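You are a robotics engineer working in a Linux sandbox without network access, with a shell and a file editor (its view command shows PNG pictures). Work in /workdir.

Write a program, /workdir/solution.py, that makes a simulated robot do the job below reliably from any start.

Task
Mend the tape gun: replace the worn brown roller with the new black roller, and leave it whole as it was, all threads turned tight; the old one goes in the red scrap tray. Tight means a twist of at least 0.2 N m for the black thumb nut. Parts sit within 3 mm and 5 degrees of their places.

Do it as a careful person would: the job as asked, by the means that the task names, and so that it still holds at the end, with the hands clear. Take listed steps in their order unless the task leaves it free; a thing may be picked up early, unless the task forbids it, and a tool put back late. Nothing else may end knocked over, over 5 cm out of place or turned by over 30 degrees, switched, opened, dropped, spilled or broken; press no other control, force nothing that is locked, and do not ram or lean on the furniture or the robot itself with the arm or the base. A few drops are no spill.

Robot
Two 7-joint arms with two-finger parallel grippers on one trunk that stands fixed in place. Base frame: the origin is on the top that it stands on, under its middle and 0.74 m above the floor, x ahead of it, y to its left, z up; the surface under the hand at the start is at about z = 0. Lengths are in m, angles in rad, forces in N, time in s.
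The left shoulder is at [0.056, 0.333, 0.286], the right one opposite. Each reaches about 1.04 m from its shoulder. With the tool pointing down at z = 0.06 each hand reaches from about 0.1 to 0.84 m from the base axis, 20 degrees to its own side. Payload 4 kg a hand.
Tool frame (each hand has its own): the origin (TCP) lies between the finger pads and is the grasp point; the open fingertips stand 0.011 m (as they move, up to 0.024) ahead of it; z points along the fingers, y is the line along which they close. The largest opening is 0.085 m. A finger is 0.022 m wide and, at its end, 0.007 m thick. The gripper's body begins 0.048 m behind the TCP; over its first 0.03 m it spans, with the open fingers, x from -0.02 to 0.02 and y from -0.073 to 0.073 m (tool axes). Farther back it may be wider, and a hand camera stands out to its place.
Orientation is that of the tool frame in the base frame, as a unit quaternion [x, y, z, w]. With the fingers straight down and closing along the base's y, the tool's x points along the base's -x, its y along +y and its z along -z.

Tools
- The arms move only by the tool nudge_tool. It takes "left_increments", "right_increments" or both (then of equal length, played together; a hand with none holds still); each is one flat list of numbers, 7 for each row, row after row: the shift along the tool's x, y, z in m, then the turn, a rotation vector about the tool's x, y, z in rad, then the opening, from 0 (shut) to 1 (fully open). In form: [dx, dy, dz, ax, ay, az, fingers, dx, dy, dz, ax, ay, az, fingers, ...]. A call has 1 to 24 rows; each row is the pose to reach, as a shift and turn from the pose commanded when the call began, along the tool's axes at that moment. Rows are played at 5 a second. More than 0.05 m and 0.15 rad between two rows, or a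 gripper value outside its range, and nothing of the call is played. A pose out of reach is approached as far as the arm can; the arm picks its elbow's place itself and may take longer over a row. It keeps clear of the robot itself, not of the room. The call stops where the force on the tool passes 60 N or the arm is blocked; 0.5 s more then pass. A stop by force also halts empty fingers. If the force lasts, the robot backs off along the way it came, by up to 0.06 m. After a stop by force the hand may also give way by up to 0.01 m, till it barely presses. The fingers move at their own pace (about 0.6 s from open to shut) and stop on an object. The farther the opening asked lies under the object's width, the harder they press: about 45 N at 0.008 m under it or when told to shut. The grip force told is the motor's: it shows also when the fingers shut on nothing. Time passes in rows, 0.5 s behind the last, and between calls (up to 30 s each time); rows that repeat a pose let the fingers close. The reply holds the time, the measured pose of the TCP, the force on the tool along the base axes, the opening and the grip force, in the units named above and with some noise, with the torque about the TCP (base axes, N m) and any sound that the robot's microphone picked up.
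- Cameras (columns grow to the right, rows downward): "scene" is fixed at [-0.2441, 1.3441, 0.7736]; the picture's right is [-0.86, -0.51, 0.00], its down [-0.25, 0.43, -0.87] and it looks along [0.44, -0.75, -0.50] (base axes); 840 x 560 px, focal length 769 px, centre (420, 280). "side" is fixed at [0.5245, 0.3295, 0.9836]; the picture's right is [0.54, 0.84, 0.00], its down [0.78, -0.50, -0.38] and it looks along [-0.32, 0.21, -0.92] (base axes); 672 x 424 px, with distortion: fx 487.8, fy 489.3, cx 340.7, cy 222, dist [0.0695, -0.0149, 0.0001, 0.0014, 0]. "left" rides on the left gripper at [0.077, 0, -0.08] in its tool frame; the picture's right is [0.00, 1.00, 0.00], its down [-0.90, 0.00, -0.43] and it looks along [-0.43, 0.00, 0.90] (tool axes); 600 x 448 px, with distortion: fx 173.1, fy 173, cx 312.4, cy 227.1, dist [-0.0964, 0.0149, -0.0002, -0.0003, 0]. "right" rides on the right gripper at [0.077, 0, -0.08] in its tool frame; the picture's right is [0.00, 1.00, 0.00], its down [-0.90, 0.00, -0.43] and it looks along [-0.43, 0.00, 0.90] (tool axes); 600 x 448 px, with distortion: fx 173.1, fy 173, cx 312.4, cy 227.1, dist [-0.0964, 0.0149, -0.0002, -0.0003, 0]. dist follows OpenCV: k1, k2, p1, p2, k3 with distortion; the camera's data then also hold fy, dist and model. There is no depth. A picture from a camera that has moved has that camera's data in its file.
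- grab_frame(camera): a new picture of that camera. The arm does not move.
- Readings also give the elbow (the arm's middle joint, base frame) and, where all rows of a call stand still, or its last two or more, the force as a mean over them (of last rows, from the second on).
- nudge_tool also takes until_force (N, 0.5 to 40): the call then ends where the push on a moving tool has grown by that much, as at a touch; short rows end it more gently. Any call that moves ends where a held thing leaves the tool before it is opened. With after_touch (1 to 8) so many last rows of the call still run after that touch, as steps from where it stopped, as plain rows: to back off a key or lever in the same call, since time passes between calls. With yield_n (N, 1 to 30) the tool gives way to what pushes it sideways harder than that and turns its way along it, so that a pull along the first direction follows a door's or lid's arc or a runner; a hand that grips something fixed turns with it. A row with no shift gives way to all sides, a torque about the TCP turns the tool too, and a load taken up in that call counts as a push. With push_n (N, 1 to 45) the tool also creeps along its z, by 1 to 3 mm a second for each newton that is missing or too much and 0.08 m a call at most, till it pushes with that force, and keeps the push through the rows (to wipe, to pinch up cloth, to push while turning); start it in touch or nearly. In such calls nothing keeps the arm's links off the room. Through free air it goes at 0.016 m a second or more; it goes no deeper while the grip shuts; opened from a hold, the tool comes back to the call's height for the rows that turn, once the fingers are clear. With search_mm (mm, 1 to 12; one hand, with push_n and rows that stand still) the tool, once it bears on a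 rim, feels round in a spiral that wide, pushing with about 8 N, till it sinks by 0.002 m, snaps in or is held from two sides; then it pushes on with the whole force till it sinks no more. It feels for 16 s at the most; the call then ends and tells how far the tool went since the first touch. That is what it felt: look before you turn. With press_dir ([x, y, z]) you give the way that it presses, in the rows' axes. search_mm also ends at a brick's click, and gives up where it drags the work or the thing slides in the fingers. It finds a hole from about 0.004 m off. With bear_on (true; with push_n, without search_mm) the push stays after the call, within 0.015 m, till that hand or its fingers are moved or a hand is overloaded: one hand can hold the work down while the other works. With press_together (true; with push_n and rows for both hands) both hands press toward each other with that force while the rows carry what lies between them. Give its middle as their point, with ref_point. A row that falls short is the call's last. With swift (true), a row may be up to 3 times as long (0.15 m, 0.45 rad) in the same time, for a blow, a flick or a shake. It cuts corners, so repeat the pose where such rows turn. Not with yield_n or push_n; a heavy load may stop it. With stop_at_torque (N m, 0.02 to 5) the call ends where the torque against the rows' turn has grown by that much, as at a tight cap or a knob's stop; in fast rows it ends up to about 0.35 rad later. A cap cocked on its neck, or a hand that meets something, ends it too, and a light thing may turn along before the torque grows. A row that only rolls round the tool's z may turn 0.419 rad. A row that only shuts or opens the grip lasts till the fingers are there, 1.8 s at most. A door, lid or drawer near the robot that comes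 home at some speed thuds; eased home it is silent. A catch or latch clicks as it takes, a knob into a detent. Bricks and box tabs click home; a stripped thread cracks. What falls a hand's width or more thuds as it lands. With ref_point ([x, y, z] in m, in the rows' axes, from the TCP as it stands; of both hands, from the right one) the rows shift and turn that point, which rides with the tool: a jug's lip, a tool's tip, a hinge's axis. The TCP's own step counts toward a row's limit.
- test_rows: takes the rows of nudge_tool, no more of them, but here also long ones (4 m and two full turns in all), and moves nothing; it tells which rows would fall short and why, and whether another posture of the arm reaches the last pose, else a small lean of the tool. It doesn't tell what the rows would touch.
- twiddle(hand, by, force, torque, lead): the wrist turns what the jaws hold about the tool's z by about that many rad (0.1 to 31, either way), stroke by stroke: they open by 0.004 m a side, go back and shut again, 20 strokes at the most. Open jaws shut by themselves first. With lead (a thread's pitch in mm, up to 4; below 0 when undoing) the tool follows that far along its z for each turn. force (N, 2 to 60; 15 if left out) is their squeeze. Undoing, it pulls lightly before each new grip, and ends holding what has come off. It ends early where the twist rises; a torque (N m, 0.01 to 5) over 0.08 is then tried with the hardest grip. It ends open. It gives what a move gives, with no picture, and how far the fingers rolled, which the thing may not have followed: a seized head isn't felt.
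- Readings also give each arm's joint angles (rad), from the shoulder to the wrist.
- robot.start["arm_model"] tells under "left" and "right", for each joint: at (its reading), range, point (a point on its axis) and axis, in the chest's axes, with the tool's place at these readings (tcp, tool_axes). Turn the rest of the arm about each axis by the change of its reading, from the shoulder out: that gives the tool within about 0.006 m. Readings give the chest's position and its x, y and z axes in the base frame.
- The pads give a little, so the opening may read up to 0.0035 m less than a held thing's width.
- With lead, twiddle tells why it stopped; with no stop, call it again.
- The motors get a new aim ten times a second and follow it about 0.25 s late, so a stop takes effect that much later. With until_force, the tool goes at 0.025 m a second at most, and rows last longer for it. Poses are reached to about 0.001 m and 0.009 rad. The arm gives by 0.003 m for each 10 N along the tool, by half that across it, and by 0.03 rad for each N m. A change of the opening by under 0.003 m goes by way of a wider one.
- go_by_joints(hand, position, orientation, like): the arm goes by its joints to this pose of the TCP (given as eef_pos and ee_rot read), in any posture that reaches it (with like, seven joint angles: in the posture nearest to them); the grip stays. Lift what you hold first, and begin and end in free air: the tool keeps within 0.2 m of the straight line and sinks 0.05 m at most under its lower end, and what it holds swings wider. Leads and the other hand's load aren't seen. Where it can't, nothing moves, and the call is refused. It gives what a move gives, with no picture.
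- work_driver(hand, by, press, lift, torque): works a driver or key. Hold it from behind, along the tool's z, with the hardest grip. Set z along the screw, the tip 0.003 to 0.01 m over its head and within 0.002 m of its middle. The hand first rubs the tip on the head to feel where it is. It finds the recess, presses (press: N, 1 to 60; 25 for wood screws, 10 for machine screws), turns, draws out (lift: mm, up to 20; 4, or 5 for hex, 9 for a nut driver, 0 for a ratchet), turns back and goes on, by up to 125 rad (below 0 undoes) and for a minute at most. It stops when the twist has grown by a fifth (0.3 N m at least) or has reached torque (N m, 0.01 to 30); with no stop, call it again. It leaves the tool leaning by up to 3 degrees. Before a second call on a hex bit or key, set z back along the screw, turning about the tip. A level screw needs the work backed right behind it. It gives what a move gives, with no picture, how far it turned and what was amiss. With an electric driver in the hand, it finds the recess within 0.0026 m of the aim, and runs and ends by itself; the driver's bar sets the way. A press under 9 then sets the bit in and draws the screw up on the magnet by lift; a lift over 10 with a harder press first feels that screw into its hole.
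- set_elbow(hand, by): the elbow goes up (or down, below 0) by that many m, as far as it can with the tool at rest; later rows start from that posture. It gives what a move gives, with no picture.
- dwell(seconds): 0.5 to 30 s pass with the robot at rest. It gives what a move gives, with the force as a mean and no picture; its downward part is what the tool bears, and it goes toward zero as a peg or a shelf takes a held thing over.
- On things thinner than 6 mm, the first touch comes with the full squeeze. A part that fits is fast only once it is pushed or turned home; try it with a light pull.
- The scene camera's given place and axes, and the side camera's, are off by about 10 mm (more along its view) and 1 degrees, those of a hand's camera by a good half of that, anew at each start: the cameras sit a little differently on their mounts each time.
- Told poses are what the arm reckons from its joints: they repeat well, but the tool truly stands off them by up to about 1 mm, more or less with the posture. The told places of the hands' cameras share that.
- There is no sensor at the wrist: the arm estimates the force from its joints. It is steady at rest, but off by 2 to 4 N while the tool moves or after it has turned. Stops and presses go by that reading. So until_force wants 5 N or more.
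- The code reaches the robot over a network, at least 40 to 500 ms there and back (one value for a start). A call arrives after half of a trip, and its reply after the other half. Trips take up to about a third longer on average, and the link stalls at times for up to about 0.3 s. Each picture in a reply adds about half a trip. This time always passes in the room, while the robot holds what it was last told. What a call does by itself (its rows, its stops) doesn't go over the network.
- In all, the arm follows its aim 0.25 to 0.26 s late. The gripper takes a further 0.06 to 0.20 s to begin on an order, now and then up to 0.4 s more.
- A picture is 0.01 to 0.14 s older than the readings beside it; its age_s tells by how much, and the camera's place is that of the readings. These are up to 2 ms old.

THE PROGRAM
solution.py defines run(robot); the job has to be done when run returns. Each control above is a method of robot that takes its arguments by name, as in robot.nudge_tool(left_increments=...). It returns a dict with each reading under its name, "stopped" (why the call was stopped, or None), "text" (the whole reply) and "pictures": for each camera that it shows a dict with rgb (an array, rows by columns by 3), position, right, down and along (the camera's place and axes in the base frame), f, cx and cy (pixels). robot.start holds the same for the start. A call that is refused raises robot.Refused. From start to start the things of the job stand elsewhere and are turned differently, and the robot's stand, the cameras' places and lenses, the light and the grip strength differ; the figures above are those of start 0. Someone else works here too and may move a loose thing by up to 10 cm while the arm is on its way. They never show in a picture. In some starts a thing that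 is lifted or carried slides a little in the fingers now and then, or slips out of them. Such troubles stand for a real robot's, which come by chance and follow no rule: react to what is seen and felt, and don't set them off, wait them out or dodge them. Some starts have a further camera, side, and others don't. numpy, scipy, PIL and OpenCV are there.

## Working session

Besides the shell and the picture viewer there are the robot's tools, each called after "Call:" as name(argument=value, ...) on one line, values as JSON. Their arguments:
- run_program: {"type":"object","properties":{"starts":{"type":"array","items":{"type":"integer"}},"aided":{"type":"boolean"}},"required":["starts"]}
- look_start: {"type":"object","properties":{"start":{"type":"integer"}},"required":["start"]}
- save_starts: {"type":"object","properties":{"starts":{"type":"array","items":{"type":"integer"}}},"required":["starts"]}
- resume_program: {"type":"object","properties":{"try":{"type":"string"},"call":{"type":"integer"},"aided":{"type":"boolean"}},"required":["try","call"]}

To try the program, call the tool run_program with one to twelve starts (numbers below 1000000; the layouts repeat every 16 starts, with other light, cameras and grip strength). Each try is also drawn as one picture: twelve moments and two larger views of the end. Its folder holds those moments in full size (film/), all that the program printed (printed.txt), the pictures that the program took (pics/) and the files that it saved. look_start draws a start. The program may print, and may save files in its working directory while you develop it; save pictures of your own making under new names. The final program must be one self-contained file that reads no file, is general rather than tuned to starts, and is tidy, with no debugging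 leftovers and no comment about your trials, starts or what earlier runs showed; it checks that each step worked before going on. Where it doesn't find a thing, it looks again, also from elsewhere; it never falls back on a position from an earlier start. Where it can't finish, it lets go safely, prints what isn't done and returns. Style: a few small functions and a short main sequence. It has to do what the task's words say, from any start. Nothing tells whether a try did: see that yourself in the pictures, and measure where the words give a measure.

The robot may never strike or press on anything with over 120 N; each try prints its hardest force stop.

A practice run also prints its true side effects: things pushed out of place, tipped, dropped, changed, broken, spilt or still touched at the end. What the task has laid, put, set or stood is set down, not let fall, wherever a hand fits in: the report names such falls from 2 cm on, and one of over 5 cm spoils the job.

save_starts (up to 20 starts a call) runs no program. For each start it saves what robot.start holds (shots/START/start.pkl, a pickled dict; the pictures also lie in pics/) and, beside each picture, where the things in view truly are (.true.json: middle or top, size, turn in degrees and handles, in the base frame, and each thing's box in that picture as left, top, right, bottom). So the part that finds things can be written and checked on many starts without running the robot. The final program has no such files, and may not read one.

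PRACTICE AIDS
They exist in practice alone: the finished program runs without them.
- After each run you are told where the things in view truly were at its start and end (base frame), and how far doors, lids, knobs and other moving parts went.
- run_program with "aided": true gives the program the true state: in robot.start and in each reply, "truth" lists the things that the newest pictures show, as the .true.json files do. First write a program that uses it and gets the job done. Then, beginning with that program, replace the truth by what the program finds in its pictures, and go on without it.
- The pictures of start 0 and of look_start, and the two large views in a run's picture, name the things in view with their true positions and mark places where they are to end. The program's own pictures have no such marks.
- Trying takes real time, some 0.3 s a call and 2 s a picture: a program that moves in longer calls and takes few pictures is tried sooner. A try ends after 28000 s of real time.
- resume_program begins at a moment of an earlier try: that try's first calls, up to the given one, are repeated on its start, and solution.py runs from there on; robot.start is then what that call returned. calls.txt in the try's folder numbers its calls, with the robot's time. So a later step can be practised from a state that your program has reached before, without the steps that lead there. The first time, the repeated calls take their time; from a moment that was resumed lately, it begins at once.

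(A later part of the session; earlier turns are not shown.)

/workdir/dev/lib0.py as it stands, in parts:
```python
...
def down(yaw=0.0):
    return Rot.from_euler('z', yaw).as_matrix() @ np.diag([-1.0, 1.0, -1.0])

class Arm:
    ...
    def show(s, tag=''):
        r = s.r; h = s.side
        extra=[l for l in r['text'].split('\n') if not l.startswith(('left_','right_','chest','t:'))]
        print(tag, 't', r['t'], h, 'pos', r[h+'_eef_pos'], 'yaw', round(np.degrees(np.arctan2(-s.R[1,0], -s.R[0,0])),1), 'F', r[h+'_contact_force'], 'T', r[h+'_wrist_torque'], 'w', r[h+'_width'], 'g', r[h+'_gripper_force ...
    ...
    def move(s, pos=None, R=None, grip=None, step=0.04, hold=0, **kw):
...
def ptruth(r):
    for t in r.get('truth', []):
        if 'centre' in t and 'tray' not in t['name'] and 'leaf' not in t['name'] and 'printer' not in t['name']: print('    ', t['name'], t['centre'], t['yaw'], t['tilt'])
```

View /workdir/v/a.png

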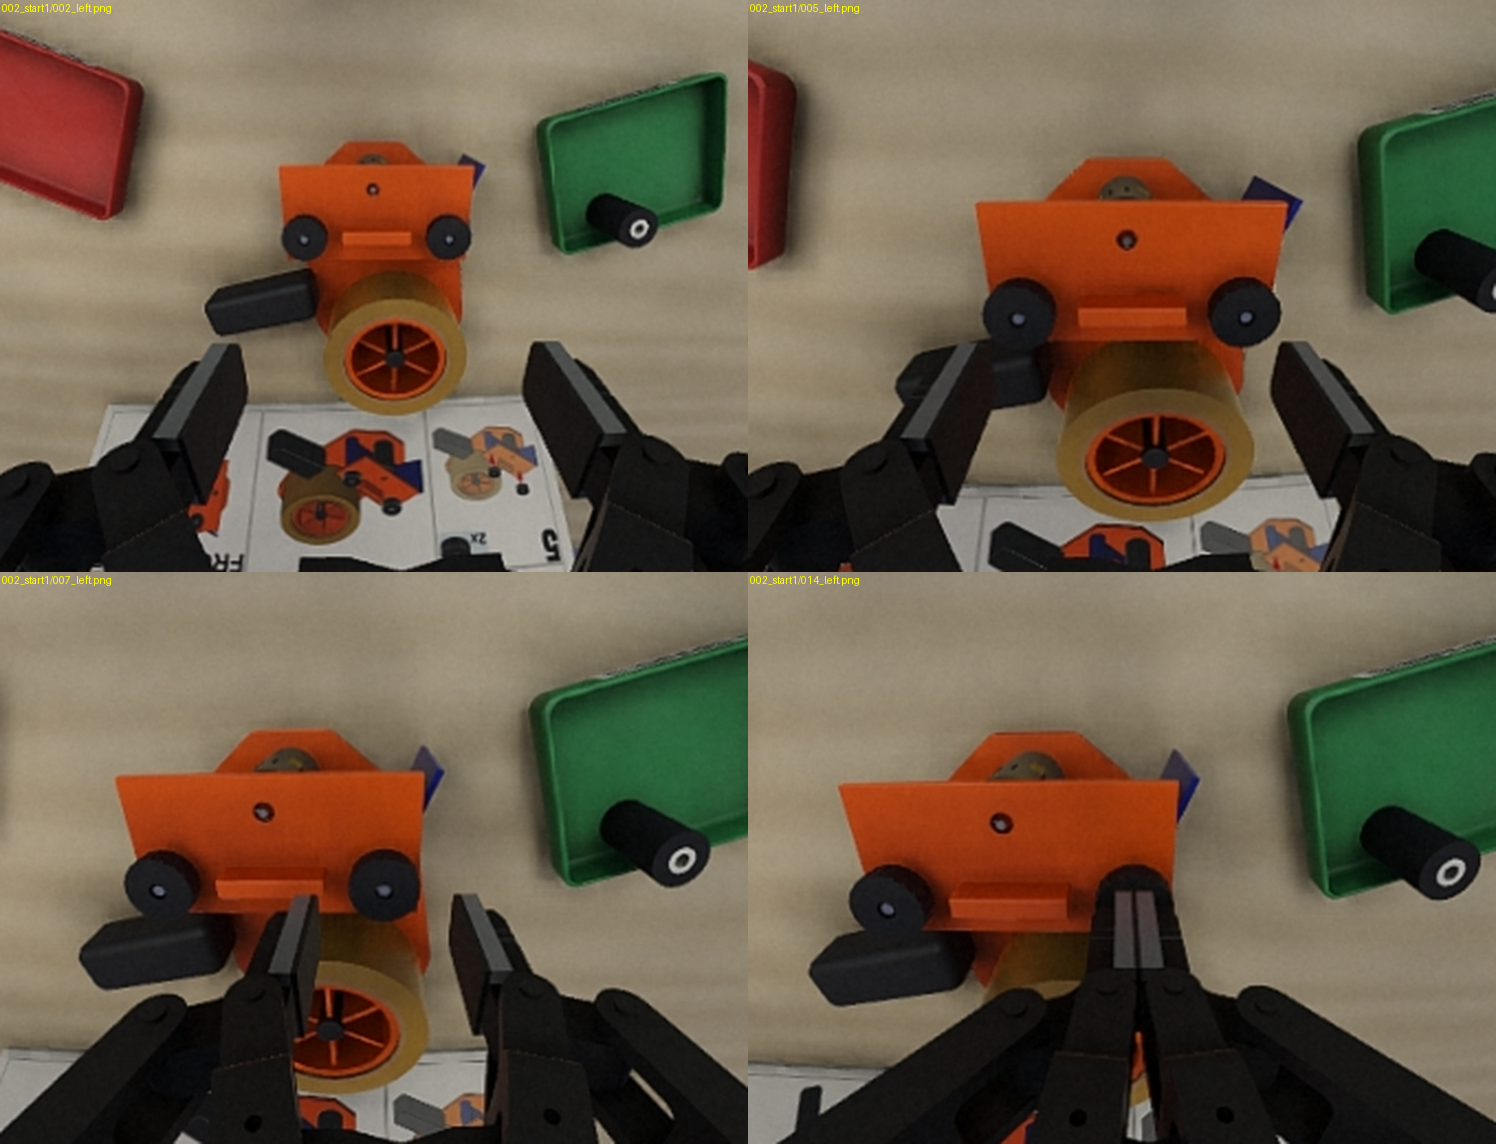

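```bash
cd /workdir; cat > dev/e2.py <<'EOF'
def run(robot):
    L = Arm(robot, 'left')
    g = np.array([0.279, 0.299, 0])
    R = down(-np.pi/2)
    L.move(g + [0, 0.042, 0.2], R); L.show('over')
    L.move(g + [0, 0.042, 0.11], R, grip=0.5); L.show('over')
    L.move(g + [0, 0.042, 0.085], R, step=0.01, until_force=6); L.show('at')
    r = robot.grab_frame(camera='left')
    L.r = robot.twiddle(hand='left', by=-1.0, lead=-1.0, torque=0.6); L.show('tw')
    r = robot.grab_frame(camera='left'); ptruth(r)
    L.r = robot.twiddle(hand='left', by=-6.0, lead=-1.0); L.show('tw')
    r = robot.grab_frame(camera='left'); ptruth(r)
    L.r = robot.twiddle(hand='left', by=-31.0, lead=-1.0); L.show('tw')
    r = robot.grab_frame(camera='left'); ptruth(r)
EOF
cat dev/lib0.py dev/e2.py > solution.py
```

```text
(no output)
```

Call:
run_program(starts=[1], aided=true)

```text
start 1: the program ran to its end; ended at 42 s after 10 calls; force stops 0; side effects: gun cover is still touched; picture: runs/003_start1/film.png
truly, at the start (base frame, m): orange tape gun middle [0.335, 0.27, 0.036], turned 0.0 degrees; new black roller middle [0.278, 0.474, 0.027], turned -134.0 degrees; blue guard middle [0.263, 0.305, 0.029], turned 0.0 degrees; orange side cover middle [0.268, 0.299, 0.063], turned 0.0 degrees; black thumb nut middle [0.279, 0.341, 0.065], turned 0.0 degrees; black thumb nut middle [0.279, 0.257, 0.065], turned 0.0 degrees; worn brown roller middle [0.253, 0.297, 0.027], turned 0.0 degrees; red scrap tray top [0.211, 0.065, 0.004], turned -113.0 degrees; red scrap tray middle [0.211, 0.065, 0.011], turned -113.0 degrees; tape gun leaflet middle [0.561, 0.247, 0.133], turned -88.0 degrees; green spares tray middle [0.242, 0.485, 0.011], turned -72.0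 degrees; thermal printer middle [0.31, -0.275, 0.068], turned -90.0 degrees
truly, at the end (base frame, m): orange tape gun middle [0.322, 0.285, 0.036], turned 13.0 degrees; new black roller middle [0.278, 0.474, 0.027], turned -134.0 degrees; blue guard middle [0.244, 0.304, 0.029], turned 13.0 degrees; orange side cover middle [0.25, 0.298, 0.063], turned 13.0 degrees; black thumb nut middle [0.251, 0.342, 0.066], turned 69.0 degrees; black thumb nut middle [0.27, 0.26, 0.065], turned 13.0 degrees; worn brown roller middle [0.235, 0.293, 0.027], turned 13.0 degrees; red scrap tray top [0.211, 0.065, 0.004], turned -113.0 degrees; green spares tray middle [0.242, 0.485, 0.011], turned -72.0 degrees; tape gun leaflet middle [0.561, 0.247, 0.133], turned -88.0 degrees; red scrap tray middle [0.211, 0.065, 0.011], turned -113.0 degrees; thermal printer middle [0.31, -0.275, 0.068], turned -90.0 degrees
over t 3.4 left pos [0.2784, 0.3412, 0.1995] yaw -90.2 F [2.4, 0.5, 0.0] T [-0.06, 0.51, 0.21] w 0.0851 g 0.2 j7 -1.51 stop None ["left joints allow a turn about the tool's z of: [4.538, -1.571]"]
over t 4.7 left pos [0.2793, 0.3396, 0.1106] yaw -90.0 F [2.2, -2.4, 1.4] T [0.15, 0.45, 0.15] w 0.0429 g 0.1 j7 -1.56 stop None ["left joints allow a turn about the tool's z of: [6.283, -2.967]"]
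at t 6.5 left pos [0.2786, 0.3415, 0.0848] yaw -90.0 F [0.1, 2.0, -0.2] T [-0.2, 0.1, 0.02] w 0.0429 g 0.1 j7 -1.6 stop None ["left joints allow a turn about the tool's z of: [6.283, -1.92]"]
tw t 13.3 left pos [0.2786, 0.3418, 0.0844] yaw -32.4 F [0.4, 2.0, -3.5] T [-0.27, -0.11, -0.13] w 0.0387 g 0.1 j7 -2.419 stop None ['fingers rolled: -0.995', 'strokes: 1']
     orange tape gun [0.333, 0.267, 0.036] 2.0 0
     new black roller [0.278, 0.474, 0.027] -134.0 0
     blue guard [0.26, 0.3, 0.029] 2.0 0
     orange side cover [0.265, 0.294, 0.063] 2.0 0
     black thumb nut [0.275, 0.336, 0.066] 59.0 0
     black thumb nut [0.278, 0.252, 0.065] 2.0 0
     worn brown roller [0.251, 0.291, 0.027] 2.0 0
tw t 39.6 left pos [0.2779, 0.3419, 0.0831] yaw 157.6 F [-1.0, 2.3, 1.0] T [-0.13, -0.18, -0.08] w 0.0 g 31.4 j7 -0.326 stop the grip shut on nothing ['fingers rolled: -0.192', 'strokes: 1', 'stopped: the grip shut on nothing']
     orange tape gun [0.322, 0.285, 0.036] 13.0 0
     new black roller [0.278, 0.474, 0.027] -134.0 0
     blue guard [0.244, 0.304, 0.029] 13.0 0
     orange side cover [0.25, 0.298, 0.063] 13.0 0
     black thumb nut [0.251, 0.342, 0.066] 69.0 0
     black thumb nut [0.27, 0.26, 0.065] 13.0 0
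     worn brown roller [0.235, 0.293, 0.027] 13.0 0
tw t 42.1 left pos [0.278, 0.3419, 0.0831] yaw 157.6 F [-1.0, 2.3, 1.1] T [-0.14, -0.17, -0.08] w 0.0 g 32.4 j7 -0.326 stop the jaws are shut, and hold nothing ['fingers rolled: 0.0', 'strokes: 0', 'stopped: the jaws are shut, and hold nothing']
     orange tape gun [0.322, 0.285, 0.036] 13.0 0
     new black roller [0.278, 0.474, 0.027] -134.0 0
     blue guard [0.244, 0.304, 0.029] 13.0 0
     orange side cover [0.25, 0.298, 0.063] 13.0 0
     black thumb nut [0.251, 0.342, 0.066] 69.0 0
     black thumb nut [0.27, 0.26, 0.065] 13.0 0
     worn brown roller [0.235, 0.293, 0.027] 13.0 0
```

```bash
cd /workdir; cat $(ls -d runs/* | tail -1)/printed.txt | head -22
```

```text
over t 3.4 left pos [0.2784, 0.3412, 0.1995] yaw -90.2 F [2.4, 0.5, 0.0] T [-0.06, 0.51, 0.21] w 0.0851 g 0.2 j7 -1.51 stop None ["left joints allow a turn about the tool's z of: [4.538, -1.571]"]
over t 4.7 left pos [0.2793, 0.3396, 0.1106] yaw -90.0 F [2.2, -2.4, 1.4] T [0.15, 0.45, 0.15] w 0.0429 g 0.1 j7 -1.56 stop None ["left joints allow a turn about the tool's z of: [6.283, -2.967]"]
at t 6.5 left pos [0.2786, 0.3415, 0.0848] yaw -90.0 F [0.1, 2.0, -0.2] T [-0.2, 0.1, 0.02] w 0.0429 g 0.1 j7 -1.6 stop None ["left joints allow a turn about the tool's z of: [6.283, -1.92]"]
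tw t 13.3 left pos [0.2786, 0.3418, 0.0844] yaw -32.4 F [0.4, 2.0, -3.5] T [-0.27, -0.11, -0.13] w 0.0387 g 0.1 j7 -2.419 stop None ['fingers rolled: -0.995', 'strokes: 1']
     orange tape gun [0.333, 0.267, 0.036] 2.0 0
     new black roller [0.278, 0.474, 0.027] -134.0 0
     blue guard [0.26, 0.3, 0.029] 2.0 0
     orange side cover [0.265, 0.294, 0.063] 2.0 0
     black thumb nut [0.275, 0.336, 0.066] 59.0 0
     black thumb nut [0.278, 0.252, 0.065] 2.0 0
     worn brown roller [0.251, 0.291, 0.027] 2.0 0
tw t 39.6 left pos [0.2779, 0.3419, 0.0831] yaw 157.6 F [-1.0, 2.3, 1.0] T [-0.13, -0.18, -0.08] w 0.0 g 31.4 j7 -0.326 stop the grip shut on nothing ['fingers rolled: -0.192', 'strokes: 1', 'stopped: the grip shut on nothing']
     orange tape gun [0.322, 0.285, 0.036] 13.0 0
     new black roller [0.278, 0.474, 0.027] -134.0 0
     blue guard [0.244, 0.304, 0.029] 13.0 0
     orange side cover [0.25, 0.298, 0.063] 13.0 0
     black thumb nut [0.251, 0.342, 0.066] 69.0 0
     black thumb nut [0.27, 0.26, 0.065] 13.0 0
     worn brown roller [0.235, 0.293, 0.027] 13.0 0
tw t 42.1 left pos [0.278, 0.3419, 0.0831] yaw 157.6 F [-1.0, 2.3, 1.1] T [-0.14, -0.17, -0.08] w 0.0 g 32.4 j7 -0.326 stop the jaws are shut, and hold nothing ['fingers rolled: 0.0', 'strokes: 0', 'stopped: the jaws are shut, and hold nothing']
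     orange tape gun [0.322, 0.285, 0.036] 13.0 0
     new black roller [0.278, 0.474, 0.027] -134.0 0
```

```bash
cd /workdir; cat > dev/lib0.py <<'EOF'
import numpy as np, pickle, time
from scipy.spatial.transform import Rotation as Rot

def down(yaw=0.0):
    return Rot.from_euler('z', yaw).as_matrix() @ np.diag([-1.0, 1.0, -1.0])

T0=time.time()
LOG=open('log.txt','w')
def log(*a):
    print(*a, file=LOG, flush=True)
class Arm:
    def __init__(s, robot, side):
        s.robot, s.side = robot, side
        s.r = robot.start
        s.grip = min(1.0, s.width / 0.085) if s.r[side+'_gripper_force'] < 3 else 0.0
        s.sync()
    def sync(s): s.cp, s.cR = s.pos, s.R
    pos = property(lambda s: np.array(s.r[s.side + '_eef_pos']))
    R = property(lambda s: Rot.from_quat(s.r[s.side + '_ee_rot']).as_matrix())
    width = property(lambda s: s.r[s.side + '_width'])
    force = property(lambda s: np.array(s.r[s.side + '_contact_force']))
    def show(s, tag=''):
        r = s.r; h = s.side
        extra=[l[:150] for l in r['text'].split('\n') if not l.startswith(('left','right','chest','t:'))]
        log(tag, 't', r['t'], 'rt', round(time.time()-T0), 'p', r[h+'_eef_pos'], 'e', np.round((s.pos-s.cp)*1000,1), np.round(np.degrees(Rot.from_matrix(s.R@s.cR.T).as_rotvec()),1), 'yaw', round(np.degrees(np.arctan2(-s.R[1,0], -s.R[0,0])),1), 'F', r[h+'_contact_force'], 'Tz', r[h+'_wrist_torque'][2], 'w', r[h+'_width'], 'g', r[h+'_gripper_force'], 'j7', r[h+'_joint angles'][6], extra or '')
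    def rows(s, rows, **kw):
        s.r = s.robot.nudge_tool(**{s.side + '_increments': [float(v) for row in rows for v in row]}, **kw)
        if s.r['stopped'] or 'push_n' in kw or 'yield_n' in kw: s.sync()
        else:
            s.cp = s.cp + s.cR @ np.array(rows[-1][:3]); s.cR = s.cR @ Rot.from_rotvec(rows[-1][3:6]).as_matrix()
        s.grip = rows[-1][6]
        return s.r
    def move(s, pos=None, R=None, w=None, step=0.04, hold=0, **kw):
        if w is not None: s.grip = w/0.085
        pos = s.cp if pos is None else np.array(pos, float)
        R = s.cR if R is None else R
        while True:
            d = s.cR.T @ (pos - s.cp); a = Rot.from_matrix(s.cR.T @ R).as_rotvec()
            n = max(1, int(np.ceil(max(np.linalg.norm(d) / step, np.linalg.norm(a) / 0.14))))
            rows = [[*(d * k / n), *(a * k / n), s.grip] for k in list(range(1, n + 1)) + [n]*hold][:24]
            s.rows(rows, **kw)
            if n <= 24 or s.r['stopped']: return s.r
    def fingers(s, w):
        return s.rows([[0]*6 + [float(np.clip(w / 0.085, 0, 1))]])
    def still(s, n=3, **kw):
        return s.rows([[0]*6 + [s.grip]]*n, **kw)

def truth(r, name):
    return [t for t in r.get('truth', []) if t['name'] == name and 'centre' in t]
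def ptruth(r, *names):
    log('    ', '; '.join(f"{t['name'].split()[-1] if 'roller' not in t['name'] else t['name'].split()[0]} {t['centre']} {t['yaw']} {t['tilt']}" for t in r.get('truth', []) if 'centre' in t and any(n in t['name'] for n in names or ('orange','nut','guard','roller'))))
EOF
cat > dev/e3.py <<'EOF'
def run(robot):
    L = Arm(robot, 'left')
    g = np.array([0.279, 0.299, 0])
    S = 0.415
    R = down(-np.pi/2 - 2*S)
    L.move(g + [0, 0.042, 0.2], R); L.show('over')
    L.still(); L.show()
    L.still(); L.show()
    L.move(g + [0, 0.042, 0.11], R, w=0.034); L.show('over')
    L.still(); L.show()
    L.still(); L.show()
    L.move(g + [0, 0.042, 0.085], R, step=0.01, until_force=6); L.show('at')
    L.fingers(0.02); L.show('grip')
    L.still(); L.show()
    for k in range(5):
        L.rows([[0,0,0,0,0,-0.03,L.grip]]*3); L.show('undo'); ptruth(L.r,'nut','orange tape')
    L.fingers(0.031); L.show()
    L.move(R=R)
    for i in range(8):
        c, o = 0.022/0.085, 0.031/0.085
        st = [[0,0,0,0,0,0,c]] + [[0,0,0,0,0,-S*k,c] for k in (1,2,3,4)] + [[0,0,0,0,0,-4*S,o]] + [[0,0,0,0,0,-S*k,o] for k in (3,2,1,0)]
        L.rows(st*2); L.show('st'); ptruth(L.r,'nut','orange tape')
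    r = robot.grab_frame(camera='left'); ptruth(r)
EOF
cat dev/lib0.py dev/e3.py > solution.py
```

```text
(no output)
```

Call:
run_program(starts=[1], aided=true)

```text
start 1: the program ran to its end; ended at 80 s after 25 calls; force stops 0; side effects: none; picture: runs/004_start1/film.png
truly, at the start (base frame, m): orange tape gun middle [0.335, 0.27, 0.036], turned 0.0 degrees; new black roller middle [0.278, 0.474, 0.027], turned -134.0 degrees; blue guard middle [0.263, 0.305, 0.029], turned 0.0 degrees; orange side cover middle [0.268, 0.299, 0.063], turned 0.0 degrees; black thumb nut middle [0.279, 0.341, 0.065], turned 0.0 degrees; black thumb nut middle [0.279, 0.257, 0.065], turned 0.0 degrees; worn brown roller middle [0.253, 0.297, 0.027], turned 0.0 degrees; red scrap tray top [0.211, 0.065, 0.004], turned -113.0 degrees; red scrap tray middle [0.211, 0.065, 0.011], turned -113.0 degrees; tape gun leaflet middle [0.561, 0.247, 0.133], turned -88.0 degrees; green spares tray middle [0.242, 0.485, 0.011], turned -72.0 degrees; thermal printer middle [0.31, -0.275, 0.068], turned -90.0 degrees
truly, at the end (base frame, m): orange tape gun middle [0.335, 0.27, 0.036], turned 1.0 degrees; new black roller middle [0.278, 0.474, 0.027], turned -134.0 degrees; blue guard middle [0.263, 0.305, 0.029], turned 1.0 degrees; orange side cover middle [0.268, 0.298, 0.063], turned 1.0 degrees; black thumb nut middle [0.278, 0.34, 0.069], turned 11.0 degrees; black thumb nut middle [0.279, 0.256, 0.065], turned 1.0 degrees; worn brown roller middle [0.253, 0.296, 0.027], turned 1.0 degrees; red scrap tray top [0.211, 0.065, 0.004], turned -113.0 degrees; green spares tray middle [0.242, 0.485, 0.011], turned -72.0 degrees; tape gun leaflet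 middle [0.561, 0.247, 0.133], turned -88.0 degrees; red scrap tray middle [0.211, 0.065, 0.011], turned -113.0 degrees; thermal printer middle [0.31, -0.275, 0.068], turned -90.0 degrees
```

```bash
cd /workdir; cat $(ls -d runs/* | tail -1)/log.txt
```

```text
over t 4.5 rt 4 p [0.2786, 0.3411, 0.1994] e [-0.4  0.1 -0.6] [ 0.  -0.1  0. ] yaw -137.5 F [2.8, -1.0, 0.7] Tz 0.26 w 0.0851 g 0.2 j7 -0.663 
 t 5.8 rt 5 p [0.2788, 0.341, 0.1994] e [-0.2  0.  -0.6] [ 0.  -0.1  0. ] yaw -137.5 F [2.6, -0.4, 0.5] Tz 0.24 w 0.0851 g 0.0 j7 -0.665 
 t 7.2 rt 7 p [0.2788, 0.341, 0.1994] e [-0.2  0.  -0.6] [ 0.  -0.1  0. ] yaw -137.5 F [2.1, 0.4, 0.5] Tz 0.23 w 0.0851 g 0.1 j7 -0.665 
over t 8.5 rt 8 p [0.2784, 0.3403, 0.1094] e [-0.6 -0.7 -0.6] [-0.   0.1  0.1] yaw -137.4 F [1.4, -0.7, 0.8] Tz 0.2 w 0.0336 g 0.0 j7 -0.787 
 t 9.8 rt 10 p [0.2785, 0.3404, 0.1098] e [-0.5 -0.6 -0.2] [0.  0.  0.1] yaw -137.4 F [2.5, -1.6, -0.1] Tz 0.16 w 0.0336 g 0.0 j7 -0.787 
 t 11.1 rt 11 p [0.2785, 0.3403, 0.1097] e [-0.5 -0.7 -0.3] [0.  0.  0.1] yaw -137.4 F [2.0, -1.5, -0.2] Tz 0.14 w 0.0336 g 0.0 j7 -0.787 
at t 12.8 rt 14 p [0.2792, 0.3405, 0.0851] e [ 0.2 -0.5  0.1] [0.1 0.  0. ] yaw -137.5 F [-1.0, 0.1, 0.9] Tz 0.02 w 0.0336 g 0.0 j7 -0.836 
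grip t 14.1 rt 16 p [0.2791, 0.3405, 0.0853] e [ 0.1 -0.5  0.3] [0.1 0.  0. ] yaw -137.5 F [-1.0, -0.5, 0.5] Tz 0.02 w 0.0259 g 23.3 j7 -0.836 
 t 15.4 rt 19 p [0.2791, 0.3405, 0.0853] e [ 0.1 -0.5  0.3] [0.1 0.  0. ] yaw -137.5 F [-0.7, -1.0, -0.3] Tz 0.0 w 0.0259 g 23.2 j7 -0.836 
undo t 16.7 rt 23 p [0.2791, 0.3405, 0.0853] e [ 0.1 -0.5  0.3] [ 0.1  0.  -0. ] yaw -135.8 F [-0.8, 0.8, 4.8] Tz -0.03 w 0.0259 g 23.2 j7 -0.859 
     gun [0.335, 0.27, 0.036] 0.0 0; nut [0.279, 0.341, 0.065] 2.0 0; nut [0.279, 0.257, 0.065] 0.0 0
undo t 18.1 rt 27 p [0.2791, 0.3405, 0.0853] e [ 0.1 -0.5  0.3] [0.1 0.  0. ] yaw -134.1 F [-0.5, -0.1, 4.2] Tz -0.04 w 0.0259 g 23.1 j7 -0.881 
     gun [0.335, 0.27, 0.036] 0.0 0; nut [0.279, 0.341, 0.065] 4.0 0; nut [0.279, 0.257, 0.065] 0.0 0
undo t 19.4 rt 31 p [0.2791, 0.3405, 0.0853] e [ 0.1 -0.5  0.3] [ 0.  -0.1 -0.1] yaw -132.5 F [0.7, 0.9, 3.6] Tz 0.01 w 0.0259 g 23.2 j7 -0.902 
     gun [0.335, 0.27, 0.036] 0.0 0; nut [0.279, 0.341, 0.065] 5.0 0; nut [0.279, 0.257, 0.065] 0.0 0
undo t 20.7 rt 35 p [0.2791, 0.3405, 0.0853] e [ 0.1 -0.5  0.3] [ 0.2 -0.1 -0.1] yaw -130.8 F [0.6, 0.2, 3.9] Tz 0.02 w 0.0259 g 23.4 j7 -0.923 
     gun [0.335, 0.27, 0.036] 0.0 0; nut [0.279, 0.341, 0.065] 7.0 0; nut [0.279, 0.257, 0.065] 0.0 0
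undo t 22.0 rt 38 p [0.2791, 0.3405, 0.0853] e [ 0.1 -0.5  0.3] [ 0.1  0.  -0.1] yaw -129.1 F [1.0, 0.6, 5.1] Tz -0.04 w 0.0259 g 23.4 j7 -0.946 
     gun [0.335, 0.27, 0.036] 0.0 0; nut [0.279, 0.341, 0.065] 9.0 0; nut [0.279, 0.257, 0.065] 0.0 0
 t 23.1 rt 40 p [0.2791, 0.3406, 0.0842] e [ 0.1 -0.4 -0.8] [ 0.1  0.  -0.1] yaw -129.1 F [-0.4, 1.4, 2.0] Tz 0.02 w 0.0307 g 0.0 j7 -0.946 
st t 31.8 rt 54 p [0.2792, 0.3412, 0.0846] e [ 0.2  0.2 -0.4] [-0.1 -0.  -0.4] yaw -137.9 F [0.7, 0.4, 0.6] Tz 0.07 w 0.0314 g 0.1 j7 -1.63 
     gun [0.335, 0.27, 0.036] 1.0 0; nut [0.278, 0.34, 0.066] -163.0 0; nut [0.279, 0.256, 0.065] 1.0 0
st t 38.6 rt 66 p [0.2792, 0.3415, 0.0849] e [ 0.2  0.5 -0.1] [ 0.3 -0.   0. ] yaw -137.5 F [-1.2, 1.5, 0.7] Tz 0.04 w 0.0317 g 0.1 j7 -1.667 
     gun [0.335, 0.27, 0.036] 0.0 0; nut [0.279, 0.341, 0.067] 18.0 0; nut [0.279, 0.257, 0.065] 0.0 0
st t 45.5 rt 78 p [0.2797, 0.3418, 0.0851] e [0.7 0.8 0.1] [-0.1 -0.1 -0.5] yaw -138.1 F [0.1, -0.1, 1.2] Tz 0.04 w 0.0317 g 0.0 j7 -1.658 
     gun [0.335, 0.27, 0.036] 0.0 0; nut [0.279, 0.341, 0.067] -156.0 0; nut [0.279, 0.257, 0.065] 0.0 0
st t 52.5 rt 90 p [0.2795, 0.3415, 0.0848] e [ 0.5  0.5 -0.2] [ 0.1  0.  -0.2] yaw -137.8 F [-1.5, 0.0, -0.3] Tz 0.12 w 0.0317 g 0.0 j7 -1.67 
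     gun [0.335, 0.27, 0.036] 0.0 0; nut [0.279, 0.341, 0.068] 21.0 0; nut [0.279, 0.257, 0.065] 0.0 0
st t 59.0 rt 100 p [0.2792, 0.3414, 0.0853] e [0.2 0.4 0.3] [ 0.1 -0.3 -0.1] yaw -137.7 F [0.4, -1.7, 1.4] Tz 0.06 w 0.0317 g 0.1 j7 -1.684 
     gun [0.335, 0.27, 0.036] 1.0 0; nut [0.278, 0.34, 0.068] -167.0 0; nut [0.279, 0.256, 0.065] 1.0 0
st t 65.8 rt 111 p [0.2794, 0.3415, 0.0844] e [ 0.4  0.5 -0.6] [ 0.1 -0.1  0. ] yaw -137.5 F [1.6, 0.1, 0.4] Tz -0.08 w 0.0307 g 0.0 j7 -1.677 
     gun [0.335, 0.27, 0.036] 1.0 0; nut [0.279, 0.341, 0.069] 20.0 0; nut [0.28, 0.257, 0.065] 1.0 0
st t 72.5 rt 121 p [0.2794, 0.3407, 0.0853] e [ 0.4 -0.3  0.3] [ 0.  -0.1 -0.1] yaw -137.7 F [0.9, 0.2, 1.0] Tz 0.16 w 0.0317 g 0.0 j7 -1.676 
     gun [0.335, 0.27, 0.036] 1.0 0; nut [0.278, 0.341, 0.069] -156.0 0; nut [0.279, 0.257, 0.065] 1.0 0
st t 79.2 rt 130 p [0.2792, 0.3411, 0.0845] e [ 0.2  0.1 -0.5] [ 0.  -0.1 -0.1] yaw -137.7 F [-0.6, 0.6, 1.1] Tz 0.27 w 0.0317 g 0.0 j7 -1.672 
     gun [0.335, 0.27, 0.036] 1.0 0; nut [0.278, 0.34, 0.069] 11.0 0; nut [0.279, 0.256, 0.065] 1.0 0
     gun [0.335, 0.27, 0.036] 1.0 0; new [0.278, 0.474, 0.027] -134.0 0; guard [0.263, 0.305, 0.029] 1.0 0; cover [0.268, 0.298, 0.063] 1.0 0; nut [0.278, 0.34, 0.069] 11.0 0; nut [0.279, 0.256, 0.065] 1.0 0; worn [0.253, 0.296, 0.027] 1.0 0
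```

```bash
cd /workdir; cat > dev/e4.py <<'EOF'
def run(robot):
    L = Arm(robot, 'left')
    g = np.array([0.279, 0.299, 0])
    S = 0.415
    R = down(-np.pi/2 - 2*S)
    z=0.089
    L.move(g + [0, 0.042, z], R, w=0.031); L.show('at')
    for i in range(10):
        c, o = 0.022/0.085, 0.031/0.085
        st = [[0,0,0,0,0,0,c]] + [[0,0,0,0,0,-S*k,c] for k in (1,2,3,4)] + [[0,0,0,0,0,-4*S,o]] + [[0,0,0,0,0,-S*k,o] for k in (3,2,1,0)]
        L.rows(st*2+[[0,0,-0.0005,0,0,0,o]]); L.show('st'); ptruth(L.r,'nut','orange tape')
        if L.r['stopped']: break
    r = robot.grab_frame(camera='left'); ptruth(r)
EOF
cat dev/lib0.py dev/e4.py > solution.py
```

```text
(no output)
```

Call:
resume_program(try="004_start1", call=25, aided=true)

```text
start 1: the program ran to its end; ended at 153 s after 12 calls; force stops 0; side effects: none; picture: runs/005_start1/film.png
truly, at the start (base frame, m): orange tape gun middle [0.335, 0.27, 0.036], turned 0.0 degrees; new black roller middle [0.278, 0.474, 0.027], turned -134.0 degrees; blue guard middle [0.263, 0.305, 0.029], turned 0.0 degrees; orange side cover middle [0.268, 0.299, 0.063], turned 0.0 degrees; black thumb nut middle [0.279, 0.341, 0.065], turned 0.0 degrees; black thumb nut middle [0.279, 0.257, 0.065], turned 0.0 degrees; worn brown roller middle [0.253, 0.297, 0.027], turned 0.0 degrees; red scrap tray top [0.211, 0.065, 0.004], turned -113.0 degrees; red scrap tray middle [0.211, 0.065, 0.011], turned -113.0 degrees; tape gun leaflet middle [0.561, 0.247, 0.133], turned -88.0 degrees; green spares tray middle [0.242, 0.485, 0.011], turned -72.0 degrees; thermal printer middle [0.31, -0.275, 0.068], turned -90.0 degrees
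truly, at the end (base frame, m): orange tape gun middle [0.336, 0.27, 0.036], turned 1.0 degrees; new black roller middle [0.278, 0.474, 0.027], turned -134.0 degrees; blue guard middle [0.263, 0.305, 0.029], turned 1.0 degrees; orange side cover middle [0.268, 0.298, 0.063], turned 1.0 degrees; black thumb nut middle [0.279, 0.341, 0.071], turned 24.0 degrees; black thumb nut middle [0.28, 0.257, 0.065], turned 1.0 degrees; worn brown roller middle [0.253, 0.296, 0.027], turned 1.0 degrees; red scrap tray top [0.211, 0.065, 0.004], turned -113.0 degrees; green spares tray middle [0.242, 0.485, 0.011], turned -72.0 degrees; tape gun leaflet middle [0.561, 0.247, 0.133], turned -88.0 degrees; red scrap tray middle [0.211, 0.065, 0.011], turned -113.0 degrees; thermal printer middle [0.31, -0.275, 0.068], turned -90.0 degrees
```

```bash
cd /workdir; cat $(ls -d runs/* | tail -1)/log.txt
```

```text
at t 80.5 rt 176 p [0.2787, 0.3406, 0.0893] e [-0.3 -0.4  0.3] [ 0.1 -0.1  0. ] yaw -137.5 F [-1.0, 0.2, 1.6] Tz 0.21 w 0.0317 g 0.1 j7 -1.646 
st t 87.8 rt 192 p [0.2787, 0.3413, 0.0899] e [-0.3  0.3  0.4] [0.1 0.  0. ] yaw -137.5 F [0.7, 0.7, 0.8] Tz 0.23 w 0.0307 g 0.1 j7 -1.614 
     gun [0.335, 0.269, 0.036] 1.0 0; nut [0.277, 0.338, 0.07] -161.0 0; nut [0.28, 0.255, 0.065] 1.0 0
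st t 95.0 rt 210 p [0.2786, 0.3408, 0.0907] e [-0.4 -0.2  0.7] [ 0.2 -0.2  0. ] yaw -137.5 F [-0.2, 0.3, 1.2] Tz -0.06 w 0.0307 g 0.1 j7 -1.599 
     gun [0.336, 0.27, 0.036] 1.0 0; nut [0.278, 0.34, 0.071] 24.0 0; nut [0.28, 0.256, 0.065] 1.0 0
st t 102.1 rt 227 p [0.2801, 0.3412, 0.0912] e [1.1 0.2 0.7] [-0.1  0.1  0. ] yaw -137.5 F [0.3, 0.4, 0.2] Tz 0.0 w 0.0307 g 0.1 j7 -1.55 
     gun [0.336, 0.27, 0.036] 1.0 0; nut [0.279, 0.34, 0.071] -159.0 0; nut [0.28, 0.256, 0.065] 1.0 0
st t 109.3 rt 244 p [0.2794, 0.3413, 0.0915] e [0.4 0.3 0.5] [ 0.2 -0.2  0.1] yaw -137.4 F [1.3, -1.8, 0.6] Tz 0.21 w 0.0307 g 0.1 j7 -1.543 
     gun [0.336, 0.271, 0.036] 1.0 0; nut [0.278, 0.341, 0.071] 24.0 0; nut [0.28, 0.257, 0.065] 1.0 0
st t 116.5 rt 257 p [0.2795, 0.3409, 0.0918] e [ 0.5 -0.1  0.3] [-0.2 -0.1  0. ] yaw -137.5 F [0.2, 1.4, 1.6] Tz -0.02 w 0.0307 g 0.2 j7 -1.504 
     gun [0.337, 0.27, 0.036] 1.0 0; nut [0.28, 0.34, 0.071] -156.0 0; nut [0.281, 0.256, 0.065] 1.0 0
st t 123.6 rt 272 p [0.2789, 0.341, 0.0924] e [-0.1  0.   0.4] [ 0.1 -0.1  0.1] yaw -137.4 F [0.1, -2.0, 1.7] Tz 0.04 w 0.0307 g 0.0 j7 -1.478 
     gun [0.336, 0.27, 0.036] 1.0 0; nut [0.279, 0.34, 0.071] 23.0 0; nut [0.28, 0.256, 0.065] 1.0 0
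st t 130.9 rt 290 p [0.279, 0.3412, 0.093] e [0.  0.2 0.5] [ 0.  -0.1  0.1] yaw -137.4 F [1.2, -1.0, 2.3] Tz 0.04 w 0.0307 g 0.1 j7 -1.466 
     gun [0.336, 0.271, 0.036] 1.0 0; nut [0.279, 0.34, 0.071] -155.0 0; nut [0.28, 0.257, 0.065] 1.0 0
st t 138.1 rt 306 p [0.2794, 0.3405, 0.093] e [ 0.4 -0.5  0. ] [-0.  -0.3  0.1] yaw -137.4 F [0.6, 0.1, 0.9] Tz 0.16 w 0.0307 g 0.1 j7 -1.478 
     gun [0.336, 0.271, 0.036] 1.0 0; nut [0.279, 0.34, 0.071] 19.0 0; nut [0.28, 0.257, 0.065] 1.0 0
st t 145.3 rt 320 p [0.2794, 0.3411, 0.094] e [0.4 0.1 0.5] [0.1 0.  0.1] yaw -137.4 F [-0.9, -0.4, 2.1] Tz -0.01 w 0.0307 g 0.0 j7 -1.468 
     gun [0.336, 0.271, 0.036] 1.0 0; nut [0.279, 0.34, 0.071] -155.0 0; nut [0.28, 0.257, 0.065] 1.0 0
st t 152.8 rt 337 p [0.2795, 0.3407, 0.0945] e [ 0.5 -0.3  0.5] [-0.1  0.1  0.1] yaw -137.4 F [1.3, 0.1, 1.3] Tz 0.03 w 0.0307 g 0.1 j7 -1.457 
     gun [0.336, 0.27, 0.036] 1.0 0; nut [0.279, 0.341, 0.071] 24.0 0; nut [0.28, 0.257, 0.065] 1.0 0
     gun [0.336, 0.27, 0.036] 1.0 0; new [0.278, 0.474, 0.027] -134.0 0; guard [0.263, 0.305, 0.029] 1.0 0; cover [0.268, 0.298, 0.063] 1.0 0; nut [0.279, 0.341, 0.071] 24.0 0; nut [0.28, 0.257, 0.065] 1.0 0; worn [0.253, 0.296, 0.027] 1.0 0
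```

```bash
cd /workdir; cat > dev/e5.py <<'EOF'
def run(robot):
    L = Arm(robot, 'left')
    S = 0.415
    R = down(-np.pi/2 - 2*S); R0=down(-np.pi/2)
    def carry(p, spot):
        L.move([p[0],p[1],0.091], R0); L.fingers(0.02); L.show('grip')
        L.move([p[0],p[1],0.105], step=0.004, until_force=6); L.show('lift'); ptruth(L.r)
        robot.grab_frame(camera='left')
        L.move([p[0],p[1],0.13]); L.move([*spot,0.13]); L.move([*spot,0.035]); L.move([*spot,0.02],step=0.003,until_force=5); L.show('down'); ptruth(L.r,'nut')
        L.fingers(0.035); L.move([*spot,0.13]); robot.grab_frame(camera='left')
    carry([0.279,0.341],[0.20,0.18])
    L.move([0.28,0.257,0.13],R); L.move([0.28,0.257,0.1]); L.move([0.28,0.257,0.085],step=0.005,until_force=6); L.fingers(0.031)
    for i in range(12):
        c, o = 0.022/0.085, 0.031/0.085
        st = [[0,0,0,0,0,0,c]] + [[0,0,0,0,0,-S*k,c] for k in (1,2,3,4)] + [[0,0,0,0,0,-4*S,o]] + [[0,0,0,0,0,-S*k,o] for k in (3,2,1,0)]
        L.rows(st*2+[[0,0,-0.0005,0,0,0,o]]); L.show('st'); ptruth(L.r,'nut','orange tape')
        if L.r['stopped']: break
    carry([0.28,0.257],[0.25,0.17])
    c=np.array(truth(L.r,'orange side cover')[0]['centre'])+[0.011,0,0]
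    L.move([c[0],c[1],0.13],w=0.085); robot.grab_frame(camera='left'); robot.grab_frame(camera='scene')
    L.move([c[0],c[1],0.11],w=0.02); L.move([c[0],c[1],0.086],step=0.005,until_force=6); L.fingers(0); L.show('rib')
    L.move([c[0],c[1],0.105], step=0.003, until_force=8); L.show('lift'); ptruth(L.r)
    L.move([c[0],c[1],0.13]); robot.grab_frame(camera='left')
    spot=[0.40,0.48]
    L.move([*spot,0.13]); L.move([*spot,0.04]); L.move([*spot,0.02],step=0.003,until_force=5); L.show('down'); ptruth(L.r,'cover')
    L.fingers(0.035); L.move([*spot,0.13],w=0.085); robot.grab_frame(camera='left')
    L.move([c[0],c[1],0.13]);L.move([c[0]-0.01,c[1]-0.04,0.10]); robot.grab_frame(camera='left'); robot.grab_frame(camera='scene')
    L.move([c[0]+0.05,c[1],0.10],down(0)); robot.grab_frame(camera='left')
EOF
cat dev/lib0.py dev/e5.py > solution.py; tail -3 runs/005_start1/calls.txt
```

```text
35 145.3 s nudge_tool
36 152.8 s nudge_tool
37 153.0 s grab_frame
```

Call:
resume_program(try="005_start1", call=30, aided=true)

```text
start 1: the program ran to its end; ended at 276 s after 59 calls; force stops 0; side effects: none; picture: runs/006_start1/film.png
truly, at the start (base frame, m): orange tape gun middle [0.335, 0.27, 0.036], turned 0.0 degrees; new black roller middle [0.278, 0.474, 0.027], turned -134.0 degrees; blue guard middle [0.263, 0.305, 0.029], turned 0.0 degrees; orange side cover middle [0.268, 0.299, 0.063], turned 0.0 degrees; black thumb nut middle [0.279, 0.341, 0.065], turned 0.0 degrees; black thumb nut middle [0.279, 0.257, 0.065], turned 0.0 degrees; worn brown roller middle [0.253, 0.297, 0.027], turned 0.0 degrees; red scrap tray top [0.211, 0.065, 0.004], turned -113.0 degrees; red scrap tray middle [0.211, 0.065, 0.011], turned -113.0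 degrees; tape gun leaflet middle [0.561, 0.247, 0.133], turned -88.0 degrees; green spares tray middle [0.242, 0.485, 0.011], turned -72.0 degrees; thermal printer middle [0.31, -0.275, 0.068], turned -90.0 degrees
truly, at the end (base frame, m): orange tape gun middle [0.336, 0.271, 0.036], turned 1.0 degrees; new black roller middle [0.278, 0.474, 0.027], turned -134.0 degrees; blue guard middle [0.263, 0.305, 0.029], turned 1.0 degrees; orange side cover middle [0.268, 0.299, 0.063], turned 1.0 degrees; black thumb nut middle [0.158, 0.287, 0.012], turned -63.0 degrees; black thumb nut middle [0.28, 0.257, 0.065], turned 1.0 degrees; worn brown roller middle [0.253, 0.296, 0.027], turned 1.0 degrees; red scrap tray top [0.211, 0.065, 0.004], turned -113.0 degrees; tape gun leaflet middle [0.561, 0.247, 0.133], turned -88.0 degrees; green spares tray middle [0.242, 0.485, 0.011], turned -72.0 degrees; red scrap tray middle [0.211, 0.065, 0.011], turned -113.0 degrees; thermal printer middle [0.31, -0.275, 0.068], turned -90.0 degrees
```

```bash
cd /workdir; d=$(ls -d runs/* | tail -1); cat $d/log.txt; ls $d/pics/*.png
```

```text
grip t 112.4 rt 70 p [0.2785, 0.3408, 0.0906] e [-0.5 -0.2 -0.4] [-0.3 -0.2  0.2] yaw -89.8 F [-0.1, 0.7, 2.2] Tz -0.03 w 0.024 g 14.7 j7 -2.096 
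lift t 113.9 rt 74 p [0.2785, 0.3404, 0.1042] e [-0.5 -0.6 -0.8] [-0.3 -0.2  0.2] yaw -89.8 F [-0.5, 1.0, -0.6] Tz -0.04 w 0.024 g 15.3 j7 -2.039 
     gun [0.336, 0.271, 0.036] 1.0 0; new [0.278, 0.474, 0.027] -134.0 0; guard [0.263, 0.305, 0.029] 1.0 0; cover [0.268, 0.299, 0.063] 1.0 0; nut [0.278, 0.341, 0.085] 24.0 0; nut [0.28, 0.257, 0.065] 1.0 0; worn [0.253, 0.296, 0.027] 1.0 0
down t 119.7 rt 90 p [0.2025, 0.1773, 0.0846] e [ 2.5 -2.7 64.6] [-0.   0.6  0.2] yaw -89.8 F [-0.4, -1.3, -0.4] Tz 0.1 w 0.024 g 15.5 j7 -3.081 
     nut [0.202, 0.178, 0.065] 24.0 1; nut [0.28, 0.257, 0.065] 1.0 0
st t 137.3 rt 114 p [0.2825, 0.2536, 0.149] e [ 2.5 -3.4 63.5] [0.3 0.6 0. ] yaw -137.5 F [-1.6, 0.6, 0.0] Tz -0.18 w 0.0317 g 0.0 j7 -1.292 
     gun [0.336, 0.271, 0.036] 1.0 0; nut [0.158, 0.287, 0.012] -63.0 90; nut [0.28, 0.257, 0.065] 1.0 0
st t 146.4 rt 126 p [0.2824, 0.2542, 0.1495] e [ 2.4 -2.8 63.5] [ 0.1  0.4 -0.1] yaw -137.7 F [-2.0, -0.9, 1.0] Tz -0.13 w 0.0317 g 0.1 j7 -1.283 
     gun [0.336, 0.271, 0.036] 1.0 0; nut [0.158, 0.287, 0.012] -63.0 90; nut [0.28, 0.257, 0.065] 1.0 0
st t 155.2 rt 137 p [0.2826, 0.2541, 0.1497] e [ 2.6 -2.9 63.2] [0.4 0.6 0. ] yaw -137.5 F [-2.6, -1.8, 1.4] Tz -0.11 w 0.0317 g 0.0 j7 -1.297 
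     gun [0.336, 0.271, 0.036] 1.0 0; nut [0.158, 0.287, 0.012] -63.0 90; nut [0.28, 0.257, 0.065] 1.0 0
st t 163.9 rt 149 p [0.2827, 0.2541, 0.1503] e [ 2.7 -2.9 63.3] [0.2 0.7 0.1] yaw -137.4 F [-0.5, 0.5, -0.6] Tz -0.24 w 0.0317 g 0.1 j7 -1.278 
     gun [0.336, 0.271, 0.036] 1.0 0; nut [0.158, 0.287, 0.012] -63.0 90; nut [0.28, 0.257, 0.065] 1.0 0
st t 172.9 rt 160 p [0.2828, 0.2541, 0.1514] e [ 2.8 -2.9 63.9] [0.4 0.6 0.1] yaw -137.4 F [-1.0, -2.2, 0.0] Tz -0.09 w 0.0317 g 0.0 j7 -1.29 
     gun [0.336, 0.271, 0.036] 1.0 0; nut [0.158, 0.287, 0.012] -63.0 90; nut [0.28, 0.257, 0.065] 1.0 0
st t 181.7 rt 171 p [0.2829, 0.2544, 0.1518] e [ 2.9 -2.6 63.8] [0.2 0.7 0.1] yaw -137.4 F [-1.1, -1.1, 1.0] Tz -0.12 w 0.0317 g 0.0 j7 -1.276 
     gun [0.336, 0.271, 0.036] 1.0 0; nut [0.158, 0.287, 0.012] -63.0 90; nut [0.28, 0.257, 0.065] 1.0 0
st t 190.8 rt 182 p [0.2832, 0.2536, 0.152] e [ 3.2 -3.4 63.5] [0.  0.6 0.1] yaw -137.4 F [-1.4, 0.0, 0.3] Tz -0.08 w 0.0317 g 0.1 j7 -1.264 
     gun [0.336, 0.271, 0.036] 1.0 0; nut [0.158, 0.287, 0.012] -63.0 90; nut [0.28, 0.257, 0.065] 1.0 0
st t 199.6 rt 192 p [0.2829, 0.2541, 0.1527] e [ 2.9 -2.9 63.7] [0.3 0.6 0. ] yaw -137.5 F [-0.7, 1.4, 0.8] Tz -0.01 w 0.0317 g 0.0 j7 -1.271 
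     gun [0.336, 0.271, 0.036] 1.0 0; nut [0.158, 0.287, 0.012] -63.0 90; nut [0.28, 0.257, 0.065] 1.0 0
st t 208.4 rt 203 p [0.2829, 0.2544, 0.1531] e [ 2.9 -2.6 63.6] [0.4 0.6 0. ] yaw -137.5 F [-1.1, -0.6, 0.1] Tz 0.1 w 0.0317 g 0.0 j7 -1.274 
     gun [0.336, 0.271, 0.036] 1.0 0; nut [0.158, 0.287, 0.012] -63.0 90; nut [0.28, 0.257, 0.065] 1.0 0
st t 217.3 rt 214 p [0.2823, 0.2541, 0.1534] e [ 2.3 -2.9 63.4] [0.  0.6 0. ] yaw -137.5 F [-1.6, -1.5, -0.5] Tz -0.31 w 0.0317 g 0.0 j7 -1.251 
     gun [0.336, 0.271, 0.036] 1.0 0; nut [0.158, 0.287, 0.012] -63.0 90; nut [0.28, 0.257, 0.065] 1.0 0
st t 226.1 rt 224 p [0.2825, 0.2542, 0.1538] e [ 2.5 -2.8 63.3] [0.3 0.6 0. ] yaw -137.5 F [-1.3, -0.9, 1.8] Tz -0.14 w 0.0317 g 0.0 j7 -1.267 
     gun [0.336, 0.271, 0.036] 1.0 0; nut [0.158, 0.287, 0.012] -63.0 90; nut [0.28, 0.257, 0.065] 1.0 0
st t 235.0 rt 235 p [0.283, 0.2538, 0.1545] e [ 3.  -3.2 63.5] [0.3 0.6 0.1] yaw -137.4 F [-1.2, 0.0, -0.6] Tz -0.02 w 0.0317 g 0.0 j7 -1.26 
     gun [0.336, 0.271, 0.036] 1.0 0; nut [0.158, 0.287, 0.012] -63.0 90; nut [0.28, 0.257, 0.065] 1.0 0
grip t 238.0 rt 239 p [0.283, 0.254, 0.1548] e [ 3.  -3.  63.8] [-0.   0.5  0.3] yaw -89.7 F [-2.2, -0.1, 1.0] Tz -0.27 w 0.0195 g 0.1 j7 -2.023 
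lift t 239.5 rt 241 p [0.2827, 0.2541, 0.1684] e [ 2.7 -2.9 63.4] [-0.   0.5  0.3] yaw -89.7 F [-0.8, -0.7, -2.5] Tz 0.03 w 0.0195 g 0.0 j7 -1.976 
     gun [0.336, 0.271, 0.036] 1.0 0; new [0.278, 0.474, 0.027] -134.0 0; guard [0.263, 0.305, 0.029] 1.0 0; cover [0.268, 0.299, 0.063] 1.0 0; nut [0.158, 0.287, 0.012] -63.0 90; nut [0.28, 0.257, 0.065] 1.0 0; worn [0.253, 0.296, 0.027] 1.0 0
down t 245.5 rt 249 p [0.2521, 0.1673, 0.084] e [ 2.1 -2.7 64. ] [0.2 0.5 0.3] yaw -89.7 F [0.7, 1.2, 0.0] Tz -0.05 w 0.0195 g 0.1 j7 -2.756 
     nut [0.158, 0.287, 0.012] -63.0 90; nut [0.28, 0.257, 0.065] 1.0 0
rib t 254.7 rt 263 p [0.2819, 0.2958, 0.15] e [ 2.9 -3.2 64. ] [-0.   0.6  0.2] yaw -89.8 F [0.9, -1.8, -0.3] Tz 0.11 w 0.0 g 32.1 j7 -1.796 
lift t 256.8 rt 266 p [0.2815, 0.2963, 0.1692] e [ 2.5 -2.7 64.2] [-0.   0.6  0.2] yaw -89.8 F [-0.5, -0.4, -0.6] Tz -0.05 w 0.0 g 32.5 j7 -1.745 
     gun [0.336, 0.271, 0.036] 1.0 0; new [0.278, 0.474, 0.027] -134.0 0; guard [0.263, 0.305, 0.029] 1.0 0; cover [0.268, 0.299, 0.063] 1.0 0; nut [0.158, 0.287, 0.012] -63.0 90; nut [0.28, 0.257, 0.065] 1.0 0; worn [0.253, 0.296, 0.027] 1.0 0
down t 264.9 rt 279 p [0.4019, 0.4776, 0.0837] e [ 1.9 -2.4 63.7] [0.2 0.6 0.1] yaw -89.9 F [-1.0, -1.4, 0.7] Tz 0.11 w 0.0 g 32.6 j7 -1.356 
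     cover [0.268, 0.299, 0.063] 1.0 0
runs/006_start1/pics/053_left.png
runs/006_start1/pics/062_left.png
runs/006_start1/pics/092_left.png
runs/006_start1/pics/099_left.png
runs/006_start1/pics/101_left.png
runs/006_start1/pics/102_scene.png
runs/006_start1/pics/108_left.png
runs/006_start1/pics/115_left.png
runs/006_start1/pics/118_left.png
runs/006_start1/pics/119_scene.png
runs/006_start1/pics/121_left.png
```

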